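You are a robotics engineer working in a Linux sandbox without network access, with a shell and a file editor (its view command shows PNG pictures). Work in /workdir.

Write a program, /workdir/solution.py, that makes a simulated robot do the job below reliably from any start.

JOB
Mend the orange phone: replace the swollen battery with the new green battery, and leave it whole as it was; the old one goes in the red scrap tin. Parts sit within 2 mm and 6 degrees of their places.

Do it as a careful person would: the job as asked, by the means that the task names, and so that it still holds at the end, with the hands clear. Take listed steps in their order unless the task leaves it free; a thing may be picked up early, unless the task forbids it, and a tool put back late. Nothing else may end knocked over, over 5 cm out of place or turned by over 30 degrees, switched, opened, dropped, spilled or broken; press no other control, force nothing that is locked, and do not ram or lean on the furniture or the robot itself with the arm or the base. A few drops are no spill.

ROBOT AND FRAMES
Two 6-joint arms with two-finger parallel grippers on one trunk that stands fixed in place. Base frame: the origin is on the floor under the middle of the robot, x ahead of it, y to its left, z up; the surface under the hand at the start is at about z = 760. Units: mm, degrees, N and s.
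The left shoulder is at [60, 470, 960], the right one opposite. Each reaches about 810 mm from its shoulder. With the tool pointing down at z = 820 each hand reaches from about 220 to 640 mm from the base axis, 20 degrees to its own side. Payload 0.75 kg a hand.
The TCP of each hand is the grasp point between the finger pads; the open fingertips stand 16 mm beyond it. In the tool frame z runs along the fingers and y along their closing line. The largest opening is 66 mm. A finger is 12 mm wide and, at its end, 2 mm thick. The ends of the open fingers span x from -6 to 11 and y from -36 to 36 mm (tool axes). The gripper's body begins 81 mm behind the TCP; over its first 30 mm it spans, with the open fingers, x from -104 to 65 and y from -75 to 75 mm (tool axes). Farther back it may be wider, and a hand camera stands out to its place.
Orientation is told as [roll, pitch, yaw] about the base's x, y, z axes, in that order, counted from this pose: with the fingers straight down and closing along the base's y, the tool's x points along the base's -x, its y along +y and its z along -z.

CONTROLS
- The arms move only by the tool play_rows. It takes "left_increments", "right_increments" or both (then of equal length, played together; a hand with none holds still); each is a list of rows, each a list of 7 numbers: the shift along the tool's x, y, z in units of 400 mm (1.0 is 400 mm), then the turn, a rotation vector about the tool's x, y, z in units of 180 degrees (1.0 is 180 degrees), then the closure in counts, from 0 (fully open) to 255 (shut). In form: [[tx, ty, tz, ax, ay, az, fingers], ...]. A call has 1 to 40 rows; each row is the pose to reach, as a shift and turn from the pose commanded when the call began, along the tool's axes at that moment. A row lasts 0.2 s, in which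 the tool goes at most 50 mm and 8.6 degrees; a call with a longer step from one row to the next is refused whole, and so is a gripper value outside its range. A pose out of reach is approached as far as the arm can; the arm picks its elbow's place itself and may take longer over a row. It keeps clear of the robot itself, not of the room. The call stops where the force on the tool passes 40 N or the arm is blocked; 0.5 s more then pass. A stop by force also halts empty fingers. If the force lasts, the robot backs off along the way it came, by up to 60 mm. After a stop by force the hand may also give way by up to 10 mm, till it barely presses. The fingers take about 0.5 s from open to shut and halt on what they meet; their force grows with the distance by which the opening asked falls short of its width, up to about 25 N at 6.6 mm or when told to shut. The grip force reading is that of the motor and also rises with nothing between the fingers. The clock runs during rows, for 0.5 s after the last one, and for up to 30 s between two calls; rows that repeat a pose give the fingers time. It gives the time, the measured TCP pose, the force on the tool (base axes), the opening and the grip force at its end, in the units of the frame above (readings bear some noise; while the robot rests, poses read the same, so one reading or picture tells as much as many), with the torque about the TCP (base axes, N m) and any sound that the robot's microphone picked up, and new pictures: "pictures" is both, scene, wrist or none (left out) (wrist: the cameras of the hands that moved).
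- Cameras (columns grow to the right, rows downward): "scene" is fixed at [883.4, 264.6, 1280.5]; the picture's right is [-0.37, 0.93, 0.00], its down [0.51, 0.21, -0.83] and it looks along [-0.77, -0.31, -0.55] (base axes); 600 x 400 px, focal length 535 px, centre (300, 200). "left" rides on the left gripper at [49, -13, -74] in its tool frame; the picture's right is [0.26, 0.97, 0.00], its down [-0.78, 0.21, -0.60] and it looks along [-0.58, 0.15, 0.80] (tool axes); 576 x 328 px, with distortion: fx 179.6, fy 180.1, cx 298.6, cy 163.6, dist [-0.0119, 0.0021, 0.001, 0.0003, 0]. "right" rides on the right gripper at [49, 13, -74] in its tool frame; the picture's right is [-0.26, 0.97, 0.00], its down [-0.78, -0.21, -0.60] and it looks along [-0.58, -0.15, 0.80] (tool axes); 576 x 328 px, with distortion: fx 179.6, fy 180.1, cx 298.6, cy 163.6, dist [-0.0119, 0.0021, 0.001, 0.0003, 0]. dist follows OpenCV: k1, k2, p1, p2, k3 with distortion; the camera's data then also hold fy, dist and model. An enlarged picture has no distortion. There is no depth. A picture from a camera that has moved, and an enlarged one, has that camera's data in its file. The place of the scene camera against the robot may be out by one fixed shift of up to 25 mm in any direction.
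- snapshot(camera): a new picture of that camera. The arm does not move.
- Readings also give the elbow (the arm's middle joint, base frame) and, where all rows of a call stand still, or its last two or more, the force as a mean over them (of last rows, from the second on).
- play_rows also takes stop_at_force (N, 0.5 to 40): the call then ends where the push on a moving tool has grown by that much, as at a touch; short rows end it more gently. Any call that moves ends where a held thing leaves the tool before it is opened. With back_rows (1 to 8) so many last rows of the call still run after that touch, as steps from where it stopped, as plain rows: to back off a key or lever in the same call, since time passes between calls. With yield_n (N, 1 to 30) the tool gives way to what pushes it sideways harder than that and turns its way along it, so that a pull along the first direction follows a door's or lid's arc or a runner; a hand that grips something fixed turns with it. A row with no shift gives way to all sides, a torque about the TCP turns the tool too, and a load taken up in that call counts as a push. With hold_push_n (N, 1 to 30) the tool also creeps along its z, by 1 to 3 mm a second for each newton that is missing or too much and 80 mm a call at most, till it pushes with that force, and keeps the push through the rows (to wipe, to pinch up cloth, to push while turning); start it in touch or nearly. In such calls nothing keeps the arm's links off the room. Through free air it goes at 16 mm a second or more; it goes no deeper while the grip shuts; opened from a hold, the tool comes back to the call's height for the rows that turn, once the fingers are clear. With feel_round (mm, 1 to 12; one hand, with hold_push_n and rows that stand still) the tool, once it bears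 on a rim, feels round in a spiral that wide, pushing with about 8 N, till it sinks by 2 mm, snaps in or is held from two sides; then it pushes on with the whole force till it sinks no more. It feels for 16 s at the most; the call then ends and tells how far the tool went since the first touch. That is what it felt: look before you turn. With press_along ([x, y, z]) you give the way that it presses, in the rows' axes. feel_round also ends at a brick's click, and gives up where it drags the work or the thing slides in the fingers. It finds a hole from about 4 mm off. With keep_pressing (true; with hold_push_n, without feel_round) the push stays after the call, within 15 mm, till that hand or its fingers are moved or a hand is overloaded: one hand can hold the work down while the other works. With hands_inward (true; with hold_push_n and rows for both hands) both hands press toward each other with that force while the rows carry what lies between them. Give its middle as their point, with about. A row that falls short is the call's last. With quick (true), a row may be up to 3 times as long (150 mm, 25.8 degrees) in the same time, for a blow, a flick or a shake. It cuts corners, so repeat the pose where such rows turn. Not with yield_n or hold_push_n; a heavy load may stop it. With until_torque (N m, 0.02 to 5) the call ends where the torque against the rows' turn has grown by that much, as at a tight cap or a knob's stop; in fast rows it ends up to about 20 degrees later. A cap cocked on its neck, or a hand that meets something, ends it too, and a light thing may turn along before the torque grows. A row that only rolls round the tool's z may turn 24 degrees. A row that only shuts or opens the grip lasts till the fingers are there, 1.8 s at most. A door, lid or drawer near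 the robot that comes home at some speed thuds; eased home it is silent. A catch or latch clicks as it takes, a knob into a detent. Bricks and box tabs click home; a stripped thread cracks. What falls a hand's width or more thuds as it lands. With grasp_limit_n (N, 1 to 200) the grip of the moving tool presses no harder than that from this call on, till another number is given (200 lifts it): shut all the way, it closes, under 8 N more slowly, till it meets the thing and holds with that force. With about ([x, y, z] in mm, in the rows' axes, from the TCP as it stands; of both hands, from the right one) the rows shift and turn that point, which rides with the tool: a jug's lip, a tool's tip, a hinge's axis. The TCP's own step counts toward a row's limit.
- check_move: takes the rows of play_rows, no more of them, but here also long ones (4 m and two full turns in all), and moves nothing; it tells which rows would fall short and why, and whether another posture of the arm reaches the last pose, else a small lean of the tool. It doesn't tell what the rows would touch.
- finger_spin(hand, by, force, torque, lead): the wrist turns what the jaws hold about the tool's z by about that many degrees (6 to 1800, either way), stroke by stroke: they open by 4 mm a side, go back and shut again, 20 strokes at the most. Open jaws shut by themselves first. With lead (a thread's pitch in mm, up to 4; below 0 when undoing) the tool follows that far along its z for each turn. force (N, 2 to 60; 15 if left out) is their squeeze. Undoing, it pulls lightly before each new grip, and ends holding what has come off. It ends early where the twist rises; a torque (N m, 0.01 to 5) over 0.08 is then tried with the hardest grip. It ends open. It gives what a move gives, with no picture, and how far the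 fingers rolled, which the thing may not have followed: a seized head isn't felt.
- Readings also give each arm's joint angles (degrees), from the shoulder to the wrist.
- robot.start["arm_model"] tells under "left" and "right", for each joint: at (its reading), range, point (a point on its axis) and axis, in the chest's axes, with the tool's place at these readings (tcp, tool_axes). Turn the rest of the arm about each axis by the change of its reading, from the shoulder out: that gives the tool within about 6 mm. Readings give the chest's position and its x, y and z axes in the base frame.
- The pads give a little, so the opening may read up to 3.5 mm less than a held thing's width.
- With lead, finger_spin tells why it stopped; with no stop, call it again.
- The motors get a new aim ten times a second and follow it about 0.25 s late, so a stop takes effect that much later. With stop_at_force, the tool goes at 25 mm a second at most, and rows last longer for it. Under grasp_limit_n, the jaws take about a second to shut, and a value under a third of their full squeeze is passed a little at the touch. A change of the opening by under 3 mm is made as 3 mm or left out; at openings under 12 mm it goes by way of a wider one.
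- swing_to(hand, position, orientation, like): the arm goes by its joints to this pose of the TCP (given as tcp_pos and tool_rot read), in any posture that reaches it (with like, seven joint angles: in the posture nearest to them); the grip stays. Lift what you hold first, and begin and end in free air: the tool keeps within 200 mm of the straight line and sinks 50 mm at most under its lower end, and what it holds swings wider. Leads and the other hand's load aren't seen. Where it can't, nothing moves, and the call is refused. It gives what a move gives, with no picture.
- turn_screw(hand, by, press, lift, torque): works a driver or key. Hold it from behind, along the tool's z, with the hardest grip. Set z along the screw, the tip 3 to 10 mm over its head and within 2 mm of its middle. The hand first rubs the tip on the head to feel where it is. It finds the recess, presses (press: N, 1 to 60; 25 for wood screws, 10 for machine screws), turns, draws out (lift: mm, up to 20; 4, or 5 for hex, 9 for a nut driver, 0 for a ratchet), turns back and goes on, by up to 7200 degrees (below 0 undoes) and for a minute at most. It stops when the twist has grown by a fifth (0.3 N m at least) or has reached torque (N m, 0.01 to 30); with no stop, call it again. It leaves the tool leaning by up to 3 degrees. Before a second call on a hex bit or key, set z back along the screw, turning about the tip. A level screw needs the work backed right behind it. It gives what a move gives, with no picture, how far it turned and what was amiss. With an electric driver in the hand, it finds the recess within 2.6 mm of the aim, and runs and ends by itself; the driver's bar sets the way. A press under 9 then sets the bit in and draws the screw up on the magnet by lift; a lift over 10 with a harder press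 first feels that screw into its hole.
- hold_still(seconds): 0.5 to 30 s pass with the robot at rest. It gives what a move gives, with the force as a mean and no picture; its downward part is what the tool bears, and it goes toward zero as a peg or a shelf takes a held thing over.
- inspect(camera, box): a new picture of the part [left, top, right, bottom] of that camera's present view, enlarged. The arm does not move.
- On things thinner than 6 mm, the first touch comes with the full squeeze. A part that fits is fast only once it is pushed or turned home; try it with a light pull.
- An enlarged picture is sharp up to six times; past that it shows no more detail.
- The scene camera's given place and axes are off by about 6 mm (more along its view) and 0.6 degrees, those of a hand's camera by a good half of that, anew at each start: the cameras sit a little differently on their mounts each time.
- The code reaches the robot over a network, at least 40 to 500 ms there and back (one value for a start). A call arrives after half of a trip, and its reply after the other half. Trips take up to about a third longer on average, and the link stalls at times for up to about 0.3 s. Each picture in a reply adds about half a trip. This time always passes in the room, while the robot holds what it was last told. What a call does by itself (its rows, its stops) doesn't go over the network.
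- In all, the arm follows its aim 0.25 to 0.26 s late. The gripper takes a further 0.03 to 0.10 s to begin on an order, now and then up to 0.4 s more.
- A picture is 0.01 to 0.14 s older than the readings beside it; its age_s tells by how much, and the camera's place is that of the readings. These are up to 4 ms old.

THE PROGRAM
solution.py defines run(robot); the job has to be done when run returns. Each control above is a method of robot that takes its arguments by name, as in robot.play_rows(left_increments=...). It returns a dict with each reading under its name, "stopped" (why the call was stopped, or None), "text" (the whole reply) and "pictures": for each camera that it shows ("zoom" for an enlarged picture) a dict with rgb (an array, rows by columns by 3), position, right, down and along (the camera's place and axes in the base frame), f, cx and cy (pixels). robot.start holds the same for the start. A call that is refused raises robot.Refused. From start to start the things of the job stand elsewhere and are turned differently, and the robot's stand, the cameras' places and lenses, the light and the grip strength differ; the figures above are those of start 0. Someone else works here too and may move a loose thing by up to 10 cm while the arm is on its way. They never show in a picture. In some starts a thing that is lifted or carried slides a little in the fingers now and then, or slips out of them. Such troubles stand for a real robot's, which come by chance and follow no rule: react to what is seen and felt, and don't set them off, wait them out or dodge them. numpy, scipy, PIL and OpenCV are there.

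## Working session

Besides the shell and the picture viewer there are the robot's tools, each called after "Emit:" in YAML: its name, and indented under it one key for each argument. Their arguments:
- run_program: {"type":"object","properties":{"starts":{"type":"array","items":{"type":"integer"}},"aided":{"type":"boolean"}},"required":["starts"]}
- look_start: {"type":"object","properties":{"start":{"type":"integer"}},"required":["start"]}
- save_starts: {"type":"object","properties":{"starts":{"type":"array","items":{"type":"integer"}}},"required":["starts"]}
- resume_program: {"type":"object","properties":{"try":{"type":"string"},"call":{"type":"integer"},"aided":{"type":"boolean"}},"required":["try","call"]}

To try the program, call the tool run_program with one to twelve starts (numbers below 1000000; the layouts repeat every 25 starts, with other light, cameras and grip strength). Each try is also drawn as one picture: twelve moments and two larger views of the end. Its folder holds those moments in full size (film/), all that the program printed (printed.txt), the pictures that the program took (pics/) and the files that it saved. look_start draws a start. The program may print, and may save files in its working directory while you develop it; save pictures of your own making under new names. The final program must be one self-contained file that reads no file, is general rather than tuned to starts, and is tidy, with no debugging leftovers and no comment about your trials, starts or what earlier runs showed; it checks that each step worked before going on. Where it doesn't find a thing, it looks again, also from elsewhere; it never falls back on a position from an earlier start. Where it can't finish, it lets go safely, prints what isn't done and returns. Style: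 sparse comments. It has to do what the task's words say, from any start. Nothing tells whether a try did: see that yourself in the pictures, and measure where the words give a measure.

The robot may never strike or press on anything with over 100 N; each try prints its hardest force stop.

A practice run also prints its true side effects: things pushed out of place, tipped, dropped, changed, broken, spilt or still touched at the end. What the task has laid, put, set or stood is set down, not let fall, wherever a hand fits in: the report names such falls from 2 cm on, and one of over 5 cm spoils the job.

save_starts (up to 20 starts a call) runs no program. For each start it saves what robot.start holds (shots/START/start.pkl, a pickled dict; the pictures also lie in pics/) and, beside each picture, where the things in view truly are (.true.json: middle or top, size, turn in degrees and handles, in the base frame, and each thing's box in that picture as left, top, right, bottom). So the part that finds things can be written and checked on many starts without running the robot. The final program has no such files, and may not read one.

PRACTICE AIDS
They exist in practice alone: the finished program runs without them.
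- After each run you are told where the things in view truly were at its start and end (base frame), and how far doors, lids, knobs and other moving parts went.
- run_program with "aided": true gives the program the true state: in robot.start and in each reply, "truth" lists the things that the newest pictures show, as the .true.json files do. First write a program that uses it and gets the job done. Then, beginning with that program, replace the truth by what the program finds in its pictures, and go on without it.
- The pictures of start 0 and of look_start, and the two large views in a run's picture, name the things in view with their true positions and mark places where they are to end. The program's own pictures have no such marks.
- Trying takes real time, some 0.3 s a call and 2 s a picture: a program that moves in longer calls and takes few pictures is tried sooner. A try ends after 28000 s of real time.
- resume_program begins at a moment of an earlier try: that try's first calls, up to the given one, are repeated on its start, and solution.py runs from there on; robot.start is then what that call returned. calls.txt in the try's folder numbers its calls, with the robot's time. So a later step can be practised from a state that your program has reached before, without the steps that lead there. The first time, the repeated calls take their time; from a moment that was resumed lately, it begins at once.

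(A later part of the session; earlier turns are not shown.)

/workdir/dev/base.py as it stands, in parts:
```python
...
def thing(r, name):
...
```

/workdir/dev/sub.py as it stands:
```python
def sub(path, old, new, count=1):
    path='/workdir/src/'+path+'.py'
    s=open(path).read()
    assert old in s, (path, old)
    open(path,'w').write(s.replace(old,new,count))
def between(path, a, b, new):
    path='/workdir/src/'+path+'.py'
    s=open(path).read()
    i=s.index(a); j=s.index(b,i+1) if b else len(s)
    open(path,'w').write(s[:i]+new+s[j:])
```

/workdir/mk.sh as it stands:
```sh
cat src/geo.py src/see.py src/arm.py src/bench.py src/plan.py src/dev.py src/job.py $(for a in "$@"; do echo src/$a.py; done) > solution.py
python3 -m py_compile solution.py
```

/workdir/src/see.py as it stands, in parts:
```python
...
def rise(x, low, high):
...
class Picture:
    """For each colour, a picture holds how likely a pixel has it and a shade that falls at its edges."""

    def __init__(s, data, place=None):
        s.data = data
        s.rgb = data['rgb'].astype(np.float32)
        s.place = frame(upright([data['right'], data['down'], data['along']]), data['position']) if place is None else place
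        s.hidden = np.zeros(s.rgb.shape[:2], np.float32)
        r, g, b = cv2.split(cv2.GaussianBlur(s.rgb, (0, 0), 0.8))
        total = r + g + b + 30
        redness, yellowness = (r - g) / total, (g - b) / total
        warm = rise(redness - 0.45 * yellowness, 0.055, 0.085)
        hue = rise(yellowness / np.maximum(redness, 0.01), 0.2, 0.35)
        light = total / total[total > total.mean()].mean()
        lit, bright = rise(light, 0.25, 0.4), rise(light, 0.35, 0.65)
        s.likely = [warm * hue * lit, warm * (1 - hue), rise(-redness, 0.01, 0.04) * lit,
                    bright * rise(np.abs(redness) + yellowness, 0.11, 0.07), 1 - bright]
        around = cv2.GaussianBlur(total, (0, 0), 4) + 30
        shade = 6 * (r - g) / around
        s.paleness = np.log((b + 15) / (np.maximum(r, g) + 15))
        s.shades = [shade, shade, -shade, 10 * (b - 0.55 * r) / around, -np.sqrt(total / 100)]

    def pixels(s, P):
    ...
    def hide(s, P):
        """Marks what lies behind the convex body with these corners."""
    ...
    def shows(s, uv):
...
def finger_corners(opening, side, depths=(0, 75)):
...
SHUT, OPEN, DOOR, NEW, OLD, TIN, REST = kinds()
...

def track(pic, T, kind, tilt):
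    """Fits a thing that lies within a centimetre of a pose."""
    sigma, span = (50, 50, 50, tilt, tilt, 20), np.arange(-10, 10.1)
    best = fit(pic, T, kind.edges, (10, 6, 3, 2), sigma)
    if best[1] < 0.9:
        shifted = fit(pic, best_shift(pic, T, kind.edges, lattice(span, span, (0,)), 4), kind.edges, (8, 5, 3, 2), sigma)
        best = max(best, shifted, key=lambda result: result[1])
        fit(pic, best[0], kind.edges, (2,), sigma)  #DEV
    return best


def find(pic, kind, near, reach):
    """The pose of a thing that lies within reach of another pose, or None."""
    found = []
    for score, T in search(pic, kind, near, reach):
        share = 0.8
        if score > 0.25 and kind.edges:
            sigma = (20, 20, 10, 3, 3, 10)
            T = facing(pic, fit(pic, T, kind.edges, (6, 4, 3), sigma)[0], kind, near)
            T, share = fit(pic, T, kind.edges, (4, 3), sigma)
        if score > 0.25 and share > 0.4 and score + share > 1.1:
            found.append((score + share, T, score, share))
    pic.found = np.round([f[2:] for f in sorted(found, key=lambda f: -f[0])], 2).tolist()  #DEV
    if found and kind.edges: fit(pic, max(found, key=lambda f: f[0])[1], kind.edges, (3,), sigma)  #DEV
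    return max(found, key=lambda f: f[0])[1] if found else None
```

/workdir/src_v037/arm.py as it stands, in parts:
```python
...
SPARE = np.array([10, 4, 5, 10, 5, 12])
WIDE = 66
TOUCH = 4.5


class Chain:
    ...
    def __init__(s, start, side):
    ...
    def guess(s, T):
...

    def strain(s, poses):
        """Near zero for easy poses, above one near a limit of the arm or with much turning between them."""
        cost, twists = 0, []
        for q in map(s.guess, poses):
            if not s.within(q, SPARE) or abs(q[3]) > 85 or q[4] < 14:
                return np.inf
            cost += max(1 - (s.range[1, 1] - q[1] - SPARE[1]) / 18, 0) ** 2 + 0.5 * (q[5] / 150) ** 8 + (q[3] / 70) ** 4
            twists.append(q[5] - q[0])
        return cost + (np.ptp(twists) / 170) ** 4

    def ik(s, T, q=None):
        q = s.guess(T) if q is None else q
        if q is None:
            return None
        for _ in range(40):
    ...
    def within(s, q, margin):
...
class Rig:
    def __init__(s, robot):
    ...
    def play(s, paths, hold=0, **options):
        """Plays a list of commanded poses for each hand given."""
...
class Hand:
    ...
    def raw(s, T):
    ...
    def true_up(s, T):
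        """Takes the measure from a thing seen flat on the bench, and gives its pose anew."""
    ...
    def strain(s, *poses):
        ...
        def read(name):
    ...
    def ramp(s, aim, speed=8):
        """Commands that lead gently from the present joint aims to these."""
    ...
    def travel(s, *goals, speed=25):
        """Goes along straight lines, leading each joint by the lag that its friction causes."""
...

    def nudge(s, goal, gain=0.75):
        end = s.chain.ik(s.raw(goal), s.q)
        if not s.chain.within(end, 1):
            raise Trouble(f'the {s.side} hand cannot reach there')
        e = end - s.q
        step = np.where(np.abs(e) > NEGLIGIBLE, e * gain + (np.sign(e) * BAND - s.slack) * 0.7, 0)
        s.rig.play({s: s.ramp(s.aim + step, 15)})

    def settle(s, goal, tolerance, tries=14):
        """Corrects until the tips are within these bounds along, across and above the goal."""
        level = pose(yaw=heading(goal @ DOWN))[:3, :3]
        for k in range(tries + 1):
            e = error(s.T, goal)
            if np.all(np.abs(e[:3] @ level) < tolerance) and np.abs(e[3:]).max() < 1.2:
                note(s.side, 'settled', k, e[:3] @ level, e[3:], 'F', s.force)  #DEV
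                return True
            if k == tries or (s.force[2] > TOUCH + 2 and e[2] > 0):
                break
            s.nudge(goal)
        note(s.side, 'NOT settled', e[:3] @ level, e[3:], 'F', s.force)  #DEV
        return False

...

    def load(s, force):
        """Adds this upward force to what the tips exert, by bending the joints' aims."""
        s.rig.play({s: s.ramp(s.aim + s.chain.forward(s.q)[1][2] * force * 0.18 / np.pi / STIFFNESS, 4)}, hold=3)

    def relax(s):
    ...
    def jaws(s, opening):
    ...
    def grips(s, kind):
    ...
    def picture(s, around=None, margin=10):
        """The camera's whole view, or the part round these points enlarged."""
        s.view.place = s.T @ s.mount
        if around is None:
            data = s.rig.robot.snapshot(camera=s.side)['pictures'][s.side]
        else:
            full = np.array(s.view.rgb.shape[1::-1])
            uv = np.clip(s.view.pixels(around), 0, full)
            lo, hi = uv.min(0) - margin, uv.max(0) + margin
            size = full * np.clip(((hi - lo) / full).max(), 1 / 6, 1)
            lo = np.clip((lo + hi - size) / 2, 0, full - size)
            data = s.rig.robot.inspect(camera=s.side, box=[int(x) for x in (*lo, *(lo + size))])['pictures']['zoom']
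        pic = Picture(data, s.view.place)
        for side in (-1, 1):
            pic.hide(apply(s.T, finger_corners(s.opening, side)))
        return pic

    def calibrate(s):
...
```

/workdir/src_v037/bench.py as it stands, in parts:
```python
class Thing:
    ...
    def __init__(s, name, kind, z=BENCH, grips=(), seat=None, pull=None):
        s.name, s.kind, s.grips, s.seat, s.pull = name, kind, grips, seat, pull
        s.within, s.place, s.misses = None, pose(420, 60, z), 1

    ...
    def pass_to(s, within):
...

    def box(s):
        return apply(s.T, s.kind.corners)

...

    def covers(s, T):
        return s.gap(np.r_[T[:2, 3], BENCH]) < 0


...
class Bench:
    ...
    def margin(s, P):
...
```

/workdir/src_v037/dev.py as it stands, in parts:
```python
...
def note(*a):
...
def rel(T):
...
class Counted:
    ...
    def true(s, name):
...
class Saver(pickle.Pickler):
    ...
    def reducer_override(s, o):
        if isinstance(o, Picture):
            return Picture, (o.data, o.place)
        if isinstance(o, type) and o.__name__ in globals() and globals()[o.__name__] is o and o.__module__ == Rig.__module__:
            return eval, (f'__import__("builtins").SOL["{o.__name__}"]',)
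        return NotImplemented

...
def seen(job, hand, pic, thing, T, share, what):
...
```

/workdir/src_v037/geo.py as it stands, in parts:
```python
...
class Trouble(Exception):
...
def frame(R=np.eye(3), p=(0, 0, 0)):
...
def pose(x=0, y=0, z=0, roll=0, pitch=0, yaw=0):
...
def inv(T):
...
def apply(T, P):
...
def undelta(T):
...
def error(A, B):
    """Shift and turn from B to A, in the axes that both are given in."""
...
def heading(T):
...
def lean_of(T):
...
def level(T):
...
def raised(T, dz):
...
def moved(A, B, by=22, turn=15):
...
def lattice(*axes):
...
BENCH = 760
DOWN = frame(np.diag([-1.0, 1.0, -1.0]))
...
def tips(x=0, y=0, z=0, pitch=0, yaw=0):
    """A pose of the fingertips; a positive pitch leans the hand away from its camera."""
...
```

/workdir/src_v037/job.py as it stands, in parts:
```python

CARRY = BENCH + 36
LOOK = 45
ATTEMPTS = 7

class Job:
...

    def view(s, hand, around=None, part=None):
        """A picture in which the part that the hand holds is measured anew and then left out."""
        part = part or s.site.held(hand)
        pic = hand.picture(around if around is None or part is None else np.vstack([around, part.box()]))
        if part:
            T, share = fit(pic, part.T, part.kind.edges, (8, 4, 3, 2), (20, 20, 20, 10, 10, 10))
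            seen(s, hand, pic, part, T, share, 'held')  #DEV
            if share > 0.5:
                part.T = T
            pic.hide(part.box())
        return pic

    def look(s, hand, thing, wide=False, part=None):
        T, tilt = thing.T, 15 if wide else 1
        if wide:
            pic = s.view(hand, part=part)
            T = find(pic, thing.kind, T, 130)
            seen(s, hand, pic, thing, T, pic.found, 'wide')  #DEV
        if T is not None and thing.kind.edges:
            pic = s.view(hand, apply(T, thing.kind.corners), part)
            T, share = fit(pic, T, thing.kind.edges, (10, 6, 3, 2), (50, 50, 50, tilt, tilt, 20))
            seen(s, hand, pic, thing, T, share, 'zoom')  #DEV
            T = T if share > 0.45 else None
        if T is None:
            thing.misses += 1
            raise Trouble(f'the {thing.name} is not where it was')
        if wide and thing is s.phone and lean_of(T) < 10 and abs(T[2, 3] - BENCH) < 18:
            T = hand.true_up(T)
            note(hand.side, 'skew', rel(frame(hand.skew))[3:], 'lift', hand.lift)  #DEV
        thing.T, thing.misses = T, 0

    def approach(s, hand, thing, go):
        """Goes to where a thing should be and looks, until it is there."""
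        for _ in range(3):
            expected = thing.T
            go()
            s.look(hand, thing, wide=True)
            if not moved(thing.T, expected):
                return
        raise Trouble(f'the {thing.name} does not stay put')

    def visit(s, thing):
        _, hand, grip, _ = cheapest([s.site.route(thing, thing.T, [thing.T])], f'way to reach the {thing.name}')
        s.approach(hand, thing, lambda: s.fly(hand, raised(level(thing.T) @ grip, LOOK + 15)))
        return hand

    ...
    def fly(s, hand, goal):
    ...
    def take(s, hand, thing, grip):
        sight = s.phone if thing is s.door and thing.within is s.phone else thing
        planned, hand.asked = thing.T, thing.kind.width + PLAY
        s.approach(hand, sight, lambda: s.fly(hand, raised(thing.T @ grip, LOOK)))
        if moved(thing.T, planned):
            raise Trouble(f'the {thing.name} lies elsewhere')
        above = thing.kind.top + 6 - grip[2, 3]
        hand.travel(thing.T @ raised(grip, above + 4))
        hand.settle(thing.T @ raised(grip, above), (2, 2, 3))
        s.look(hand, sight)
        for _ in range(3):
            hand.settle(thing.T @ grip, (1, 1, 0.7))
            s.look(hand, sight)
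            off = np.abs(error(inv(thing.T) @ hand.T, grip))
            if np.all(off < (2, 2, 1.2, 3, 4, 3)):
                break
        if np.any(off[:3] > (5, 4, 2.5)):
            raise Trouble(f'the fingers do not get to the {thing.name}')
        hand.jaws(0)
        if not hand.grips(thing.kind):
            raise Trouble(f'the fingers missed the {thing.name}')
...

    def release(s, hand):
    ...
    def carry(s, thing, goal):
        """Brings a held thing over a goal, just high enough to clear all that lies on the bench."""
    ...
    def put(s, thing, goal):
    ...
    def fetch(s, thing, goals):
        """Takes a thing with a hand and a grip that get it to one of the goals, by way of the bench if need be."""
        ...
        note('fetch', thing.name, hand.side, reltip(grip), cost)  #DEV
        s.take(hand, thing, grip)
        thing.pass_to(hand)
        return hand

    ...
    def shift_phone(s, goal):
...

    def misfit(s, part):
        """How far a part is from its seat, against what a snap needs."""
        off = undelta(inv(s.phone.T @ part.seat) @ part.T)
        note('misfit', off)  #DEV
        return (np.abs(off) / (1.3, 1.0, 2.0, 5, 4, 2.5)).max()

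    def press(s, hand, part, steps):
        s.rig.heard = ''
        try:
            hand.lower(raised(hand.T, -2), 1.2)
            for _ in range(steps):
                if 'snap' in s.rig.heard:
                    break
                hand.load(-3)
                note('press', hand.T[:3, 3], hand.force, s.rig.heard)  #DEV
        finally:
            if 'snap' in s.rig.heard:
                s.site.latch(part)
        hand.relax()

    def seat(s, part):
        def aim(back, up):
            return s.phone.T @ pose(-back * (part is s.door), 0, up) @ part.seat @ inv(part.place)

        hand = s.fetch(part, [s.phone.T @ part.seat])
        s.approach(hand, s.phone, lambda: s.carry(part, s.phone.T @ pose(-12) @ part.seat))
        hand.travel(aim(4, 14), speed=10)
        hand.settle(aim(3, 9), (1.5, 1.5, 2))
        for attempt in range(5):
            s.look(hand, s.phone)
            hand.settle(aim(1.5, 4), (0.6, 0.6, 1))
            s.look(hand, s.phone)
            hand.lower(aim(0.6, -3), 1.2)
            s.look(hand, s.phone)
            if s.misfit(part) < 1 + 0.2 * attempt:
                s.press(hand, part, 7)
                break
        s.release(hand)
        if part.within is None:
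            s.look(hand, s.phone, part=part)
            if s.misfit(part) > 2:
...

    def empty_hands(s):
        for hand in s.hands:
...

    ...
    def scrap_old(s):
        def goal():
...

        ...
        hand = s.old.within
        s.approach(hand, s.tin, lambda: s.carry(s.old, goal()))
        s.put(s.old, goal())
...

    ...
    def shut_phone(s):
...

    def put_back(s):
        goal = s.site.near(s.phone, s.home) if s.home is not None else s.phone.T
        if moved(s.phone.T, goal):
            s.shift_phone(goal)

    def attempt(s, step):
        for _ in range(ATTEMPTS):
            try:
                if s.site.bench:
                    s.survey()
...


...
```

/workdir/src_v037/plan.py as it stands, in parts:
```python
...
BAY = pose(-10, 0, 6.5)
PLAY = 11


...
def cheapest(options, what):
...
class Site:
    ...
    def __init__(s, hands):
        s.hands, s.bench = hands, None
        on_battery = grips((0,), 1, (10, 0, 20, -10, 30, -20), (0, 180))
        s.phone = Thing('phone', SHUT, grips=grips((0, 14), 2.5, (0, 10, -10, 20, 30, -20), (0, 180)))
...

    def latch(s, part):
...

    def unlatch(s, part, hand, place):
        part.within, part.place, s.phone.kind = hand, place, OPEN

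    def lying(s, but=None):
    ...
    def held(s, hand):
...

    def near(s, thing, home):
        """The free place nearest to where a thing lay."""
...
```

View /workdir/pics/m.png

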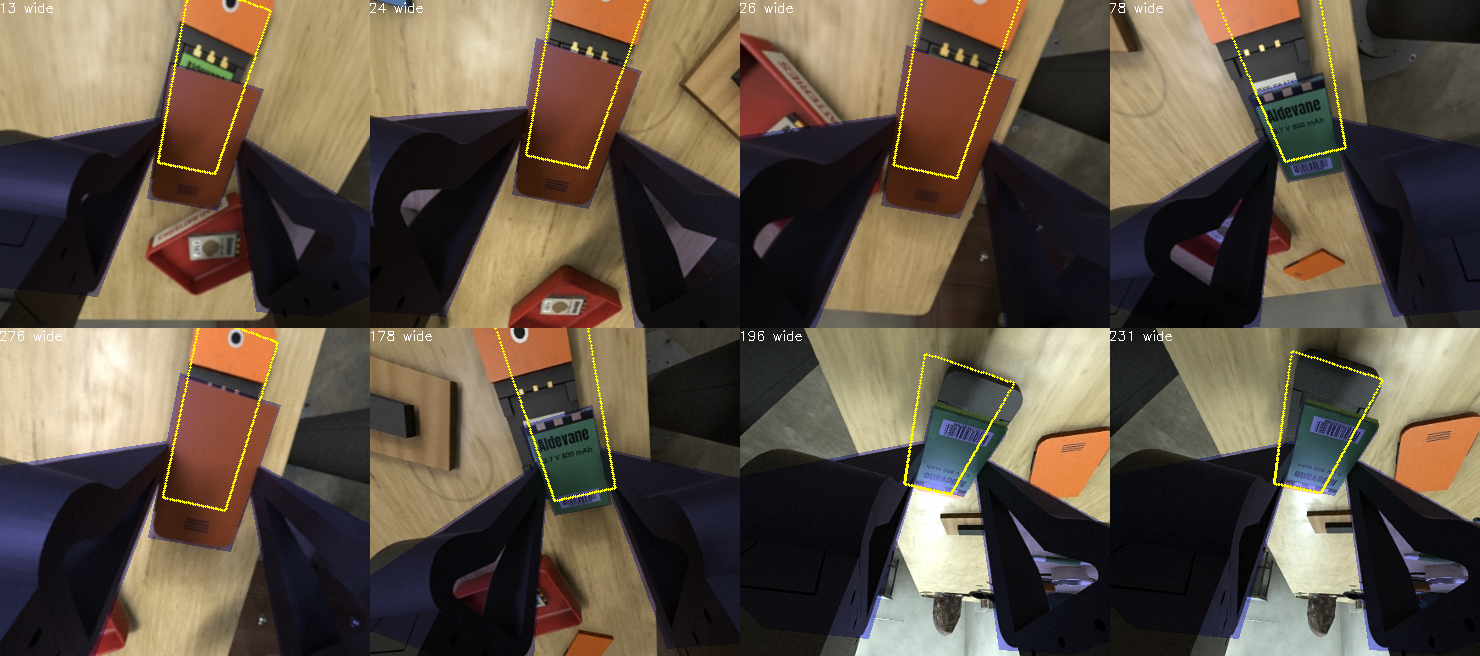

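```bash
cd /workdir && python3 - <<'E'
exec(open('/workdir/dev/sub.py').read())
# see
sub('see','''def track(pic, T, kind, tilt):
    """Fits a thing that lies within a centimetre of a pose."""
    sigma, span = (50, 50, 50, tilt, tilt, 20), np.arange(-10, 10.1)''','''def track(pic, T, kind, turns):
    """Fits a thing that lies within a centimetre and about these angles of a pose."""
    sigma, span = (50, 50, 50, *turns), np.arange(-10, 10.1)''')
sub('see',"def find(pic, kind, near, reach):","def find(pic, kind, near, reach, tilt=3):")
sub('see',"sigma = (20, 20, 10, 3, 3, 10)","sigma = (20, 20, 10, tilt, tilt, 10)")
# arm
sub('arm',"TOUCH = 4.5\n","""TOUCH = 6
BULGES = np.array([(-108, -15, -97), (-108, 15, -97), (50, 0, -75), (0, -55, -50), (0, 55, -50)])
STAND_FRONT, STAND_TOP = 215, 820
""")
between('arm','    def strain(s, poses):','    def ik(','''    def strain(s, poses):
        """Near zero for easy poses, above one near a limit of the arm, low over the stand or with much turning."""
        cost, twists = 0, []
        for T in poses:
            q, P = s.guess(T), apply(T, BULGES)
            headroom = P[P[:, 0] < STAND_FRONT, 2].min(initial=np.inf) - STAND_TOP
            if not s.within(q, SPARE) or abs(q[3]) > 85 or q[4] < 14 or headroom < 15:
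                return np.inf
            cost += max(1 - (s.range[1, 1] - q[1] - SPARE[1]) / 18, 0) ** 2 + 0.5 * (q[5] / 150) ** 8 + (q[3] / 70) ** 4
            cost += 3 * (headroom < 48)
            twists.append(q[5] - q[0])
        return cost + (np.ptp(twists) / 170) ** 4

''')
sub('arm','''    def nudge(s, goal, gain=0.75):
        end''','''    def nudge(s, goal, gain=0.75):
        """One correction toward a goal. Tells whether the tips bear on something that keeps them from sinking."""
        height, end = s.T[2, 3], s.chain.ik(s.raw(goal), s.q)
        XX''')
sub('arm','''        XX = s.chain.ik(s.raw(goal), s.q)
''','')
sub('arm','''        s.rig.play({s: s.ramp(s.aim + step, 15)})
''','''        s.rig.play({s: s.ramp(s.aim + step, 15)})
        return s.force[2] > (TOUCH if s.T[2, 3] > max(height - 0.4, goal[2, 3]) else 2 * TOUCH)
''')
between('arm','    def settle(','    def load(','''    def settle(s, goal, tolerance):
        """Corrects until the tips are within these bounds along, across and above the goal."""
        axes = level(goal @ DOWN)[:3, :3]
        for _ in range(12):
            e = error(s.T, goal)
            if np.all(np.abs(e[:3] @ axes) < tolerance) and np.abs(e[3:]).max() < 1.2 or s.nudge(goal):
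                break
        note(s.side, 'settled', _, error(s.T, goal)[:3] @ axes, e[3:], 'F', s.force)  #DEV

    def lower(s, goal, step=1.5):
        """Sinks toward the goal in short steps until it bears on something."""
        for _ in range(30):
            above = s.T[2, 3] - goal[2, 3]
            if above < 0.3 or s.nudge(raised(goal, max(above - step / 0.75, 0))):
                break
        note(s.side, 'lowered', _, error(s.T, goal), 'F', s.force)  #DEV

''')
sub('arm','''        pic = Picture(data, s.view.place)
        for side in (-1, 1):
            pic.hide(apply(s.T, finger_corners(s.opening, side)))
        return pic
''','''        return s.masked(Picture(data, s.view.place), s.T)

    def masked(s, pic, T):
        pic.place, pic.hidden[:] = T @ s.mount, 0
        for side in (-1, 1):
            pic.hide(apply(T, finger_corners(s.opening, side)))
        return pic

    def would_see(s, T, P, body):
        """The share of some points that would show with the tips at this pose and a body in the way."""
        s.masked(s.view, T).hide(body)
        return s.view.shows(s.view.pixels(P)).mean()
''')
sub('arm',"s.masked(Picture(data, s.view.place), s.T)","s.masked(Picture(data), s.T)")
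sub('see','''    def __init__(s, data, place=None):''','''    def __init__(s, data):''')
sub('see',"data['position']) if place is None else place","data['position'])")
sub('dev',"return Picture, (o.data, o.place)","return Picture, (o.data,), dict(place=o.place)")
# bench
sub('bench','''    def box(s):''','''    def clamped(s):
        """The pose with its sides flat between the jaws that hold it."""
        G = inv(s.place) @ DOWN
        return s.within.T @ inv(tips(G[0, 3], 0, G[2, 3], -math.degrees(math.asin(G[2, 0])), 180 * (G[0, 0] < 0)))

    def box(s):''')
sub('bench',"s.name, s.kind, s.grips, s.seat, s.pull = name, kind, grips, seat, pull","s.name, s.kind, s.grips, s.seat, s.pull = name, kind, list(grips), seat, pull")
sub('bench','''    def covers(s, T):''','''    def tried(s, grip):
        s.grips = [(cost + 0.4 * (other is grip), other) for cost, other in s.grips]

    def covers(s, T):''')
# plan
sub('plan',"on_battery = grips((0,), 1, ","on_battery = grips((0,), 1.6, ")
sub('plan','''    def near(s, thing, home):''','''    def lookout(s, part, goal, thing):
        """Where to hold a part near its goal so that the hand's camera sees most of the thing below."""
        hand, grip = part.within, inv(part.place)
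        P = apply(raised(thing.T, thing.kind.face), thing.kind.sole)
        options = []
        for u, v in lattice(range(-45, 46, 15), range(-75, 76, 25)):
            T = pose(*goal[:2, 3], CARRY, yaw=heading(goal)) @ pose(u, v)
            unseen = 1 - hand.would_see(T @ grip, P, apply(T, part.kind.corners))
            overhang = rise(s.bench.margin(apply(T, part.kind.sole)).min(), 25, 0)
            options.append((5 * (unseen + overhang) + hand.strain(T @ grip) + np.linalg.norm((T - part.T)[:2, 3]) / 300, T))
        return cheapest(options, f'view of the {thing.name}')[1]

    def near(s, thing, home):''')
sub('plan','''    def unlatch(s, part, hand, place):
        part.within, part.place, s.phone.kind = hand, place, OPEN
''','''    def unlatch(s, part, hand, place):
        part.within, part.place, s.phone.kind = hand, place, OPEN
''')
sub('plan',"PLAY = 11\n","CARRY = BENCH + 36\nPLAY = 11\n")
sub('job',"CARRY = BENCH + 36\n","")
sub('job',"ATTEMPTS = 7","ATTEMPTS = 9")
between('job','    def view(','    def visit(','''    def view(s, hand, around=None, part=None):
        """A picture in which the part under the hand is measured anew and then left out."""
        part = part or s.site.held(hand)
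        pic = hand.picture(around if around is None or part is None else np.vstack([around, part.box()]))
        if part:
            if part.within is hand:
                T, share = track(pic, part.clamped(), part.kind, (0.3, 3, 2))
            else:
                T, share = track(pic, part.T, part.kind, (2, 2, 10))
            seen(s, hand, pic, part, T, share, 'held')  #DEV
            if share > 0.5:
                part.T = T
            pic.hide(part.box())
        return pic

    def look(s, hand, thing, reach=0, part=None):
        """Measures a thing from the hand; with a reach, after searching that far round where it should be."""
        T, tilt = thing.T, 1
        truing = reach and thing is s.phone and not s.site.held(hand)
        if reach:
            pic = s.view(hand, part=part)
            for dz, tilt in ((0, 2), (10, 15), (-12, 2)):
                T = find(pic, thing.kind, raised(thing.T, dz), reach, tilt)
                if T is not None:
                    break
            seen(s, hand, pic, thing, T, pic.found, 'wide')  #DEV
        if T is not None and thing.kind.edges:
            pic = s.view(hand, apply(T, thing.kind.corners), part)
            T, share = track(pic, T, thing.kind, (15, 15, 20) if truing else (tilt, tilt, 20))
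            seen(s, hand, pic, thing, T, share, 'zoom')  #DEV
            T = T if share > 0.5 else None
        if T is None:
            thing.misses += 1
            raise Trouble(f'the {thing.name} is not where it was')
        if truing and lean_of(hand.raw(T)) < 10 and abs(T[2, 3] - BENCH) < 18:
            T = hand.true_up(T)
            note(hand.side, 'skew', rel(frame(hand.skew))[3:], 'lift', hand.lift)  #DEV
        thing.T, thing.misses = T, 0

    def approach(s, hand, thing, go, reach=130):
        """Goes to where a thing should be and looks, until it is there."""
        for _ in range(3):
            expected = thing.T
            go()
            s.look(hand, thing, reach)
            if not moved(thing.T, expected, 30):
                return
        raise Trouble(f'the {thing.name} does not stay put')

''')
sub('job',"""        s.approach(hand, sight, lambda: s.fly(hand, raised(thing.T @ grip, LOOK)))
        if moved(thing.T, planned):""","""        s.approach(hand, sight, lambda: s.fly(hand, raised(thing.T @ grip, LOOK)), 35 if thing.within else 130)
        if moved(thing.T, planned, 35):""")
sub('job',"s.look(hand, thing, wide=True)\n\n    def put(","s.look(hand, thing, 130)\n\n    def put(")
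sub('job',"""        s.take(hand, thing, grip)
        thing.pass_to(hand)""","""        thing.tried(grip)
        s.take(hand, thing, grip)
        thing.pass_to(hand)""")
between('job','    def misfit(','    def empty_hands(','''    def misfit(s, part):
        """How far a part is from its seat, against what a snap needs."""
        off = undelta(inv(s.phone.T @ part.seat) @ part.T)
        note('misfit', off)  #DEV
        return (np.abs(off) / (1.3, 1.0, 3.0, 5, 4, 2.5)).max()

    def snapped(s):
        return s.rig.heard.rfind('snap') > s.rig.heard.rfind('pop')

    def line_up(s, hand, part):
        """Sets a held part lightly on its seat, again and again until it lies true."""
        def aim(back, up):
            return s.phone.T @ pose(-back * (part is s.door), 0, up) @ part.seat @ inv(part.place)

        hand.travel(aim(4, 14), speed=10)
        hand.settle(aim(3, 9), (1.5, 1.5, 2))
        for attempt in range(5):
            s.look(hand, s.phone)
            hand.settle(aim(1.5, 4), (0.6, 0.6, 1))
            s.look(hand, s.phone)
            hand.lower(aim(0.6, -3), 1.2)
            s.look(hand, s.phone)
            if s.snapped() or s.misfit(part) < 1 + 0.2 * attempt:
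                return
            hand.travel(aim(1.5, 5))
        raise Trouble(f'the {part.name} does not line up')

    def press(s, hand, limit):
        for _ in range(14):
            if s.snapped() or hand.force[2] > limit:
                break
            hand.load(-3)
            note('press', hand.T[:3, 3], hand.force, s.rig.heard)  #DEV
        hand.relax()

    def press_from_above(s, hand, part):
        s.look(hand, s.phone, part=part)
        if s.misfit(part) > 2:
            raise Trouble(f'the {part.name} is not in its seat')
        top = frame(hand.T[:3, :3], apply(part.T, (part.kind.middle - 2, 0, part.kind.top)))
        hand.jaws(0)
        hand.travel(raised(top, 10), speed=10)
        hand.settle(raised(top, 7), (2, 2, 2))
        hand.lower(raised(top, -6))
        s.press(hand, 32)
        hand.travel(raised(hand.T, 45))
        hand.jaws(WIDE)

    def seat(s, part):
        hand = s.fetch(part, [s.phone.T @ part.seat])
        s.approach(hand, s.phone, lambda: s.carry(part, s.site.lookout(part, s.phone.T @ part.seat, s.phone)))
        s.carry(part, s.phone.T @ part.seat)
        s.rig.heard = ''
        try:
            s.line_up(hand, part)
            s.press(hand, 26)
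            s.release(hand)
            if not s.snapped():
                s.press_from_above(hand, part)
        finally:
            if s.snapped():
                s.site.latch(part)
        if part.within is not s.phone:
            raise Trouble(f'the {part.name} did not snap in')
        s.look(hand, s.phone)

''')
sub('job',"s.approach(hand, s.tin, lambda: s.carry(s.old, goal()))","s.approach(hand, s.tin, lambda: s.carry(s.old, s.site.lookout(s.old, goal(), s.tin)))")
between('job','    def put_back(','    def attempt(','''    def put_back(s):
        s.shut_phone()
        if s.home is not None and moved(s.phone.T, s.site.near(s.phone, s.home)):
            s.shift_phone(s.site.near(s.phone, s.home))
        if not s.snapped():
            s.site.unlatch(s.door, None, s.door.T)
            raise Trouble('the door has come off again')

''')
E
sed -n '/def nudge/,/def settle/p' src/arm.py; sed -i 's/Picture(d, L\[.place.\])/Picture(d); pic.place = L["place"]/' dev/looks.py; sh mk.sh; python3 /tmp/p.py 25 | cut -c1-200
```

```text
    def nudge(s, goal, gain=0.75):
        """One correction toward a goal. Tells whether the tips bear on something that keeps them from sinking."""
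        height, end = s.T[2, 3], s.chain.ik(s.raw(goal), s.q)
        if not s.chain.within(end, 1):
            raise Trouble(f'the {s.side} hand cannot reach there')
        e = end - s.q
        step = np.where(np.abs(e) > NEGLIGIBLE, e * gain + (np.sign(e) * BAND - s.slack) * 0.7, 0)
        s.rig.play({s: s.ramp(s.aim + step, 15)})
        return s.force[2] > (TOUCH if s.T[2, 3] > max(height - 0.4, goal[2, 3]) else 2 * TOUCH)

    def settle(s, goal, tolerance):
```

```bash
cd /workdir; grep -n "lookout\|def snapped\|def clamped\|BULGES" src/*.py | cut -c1-120; sh mk.sh; time python3 /tmp/p.py 25 2>&1 | cut -c1-170 | tail -30
```

```text
src/arm.py:9:BULGES = np.array([(-108, -15, -97), (-108, 15, -97), (50, 0, -75), (0, -55, -50), (0, 55, -50)])
src/arm.py:66:            q, P = s.guess(T), apply(T, BULGES)
src/bench.py:22:    def clamped(s):
src/job.py:226:    def snapped(s):
src/job.py:270:        s.approach(hand, s.phone, lambda: s.carry(part, s.site.lookout(part, s.phone.T @ part.seat, s.pho
src/job.py:377:        s.approach(hand, s.tin, lambda: s.carry(s.old, s.site.lookout(s.old, goal(), s.tin)))
src/plan.py:128:    def lookout(s, part, goal, thing):
real	0m44.367s
user	1m25.932s
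sys	0m0.425s
```

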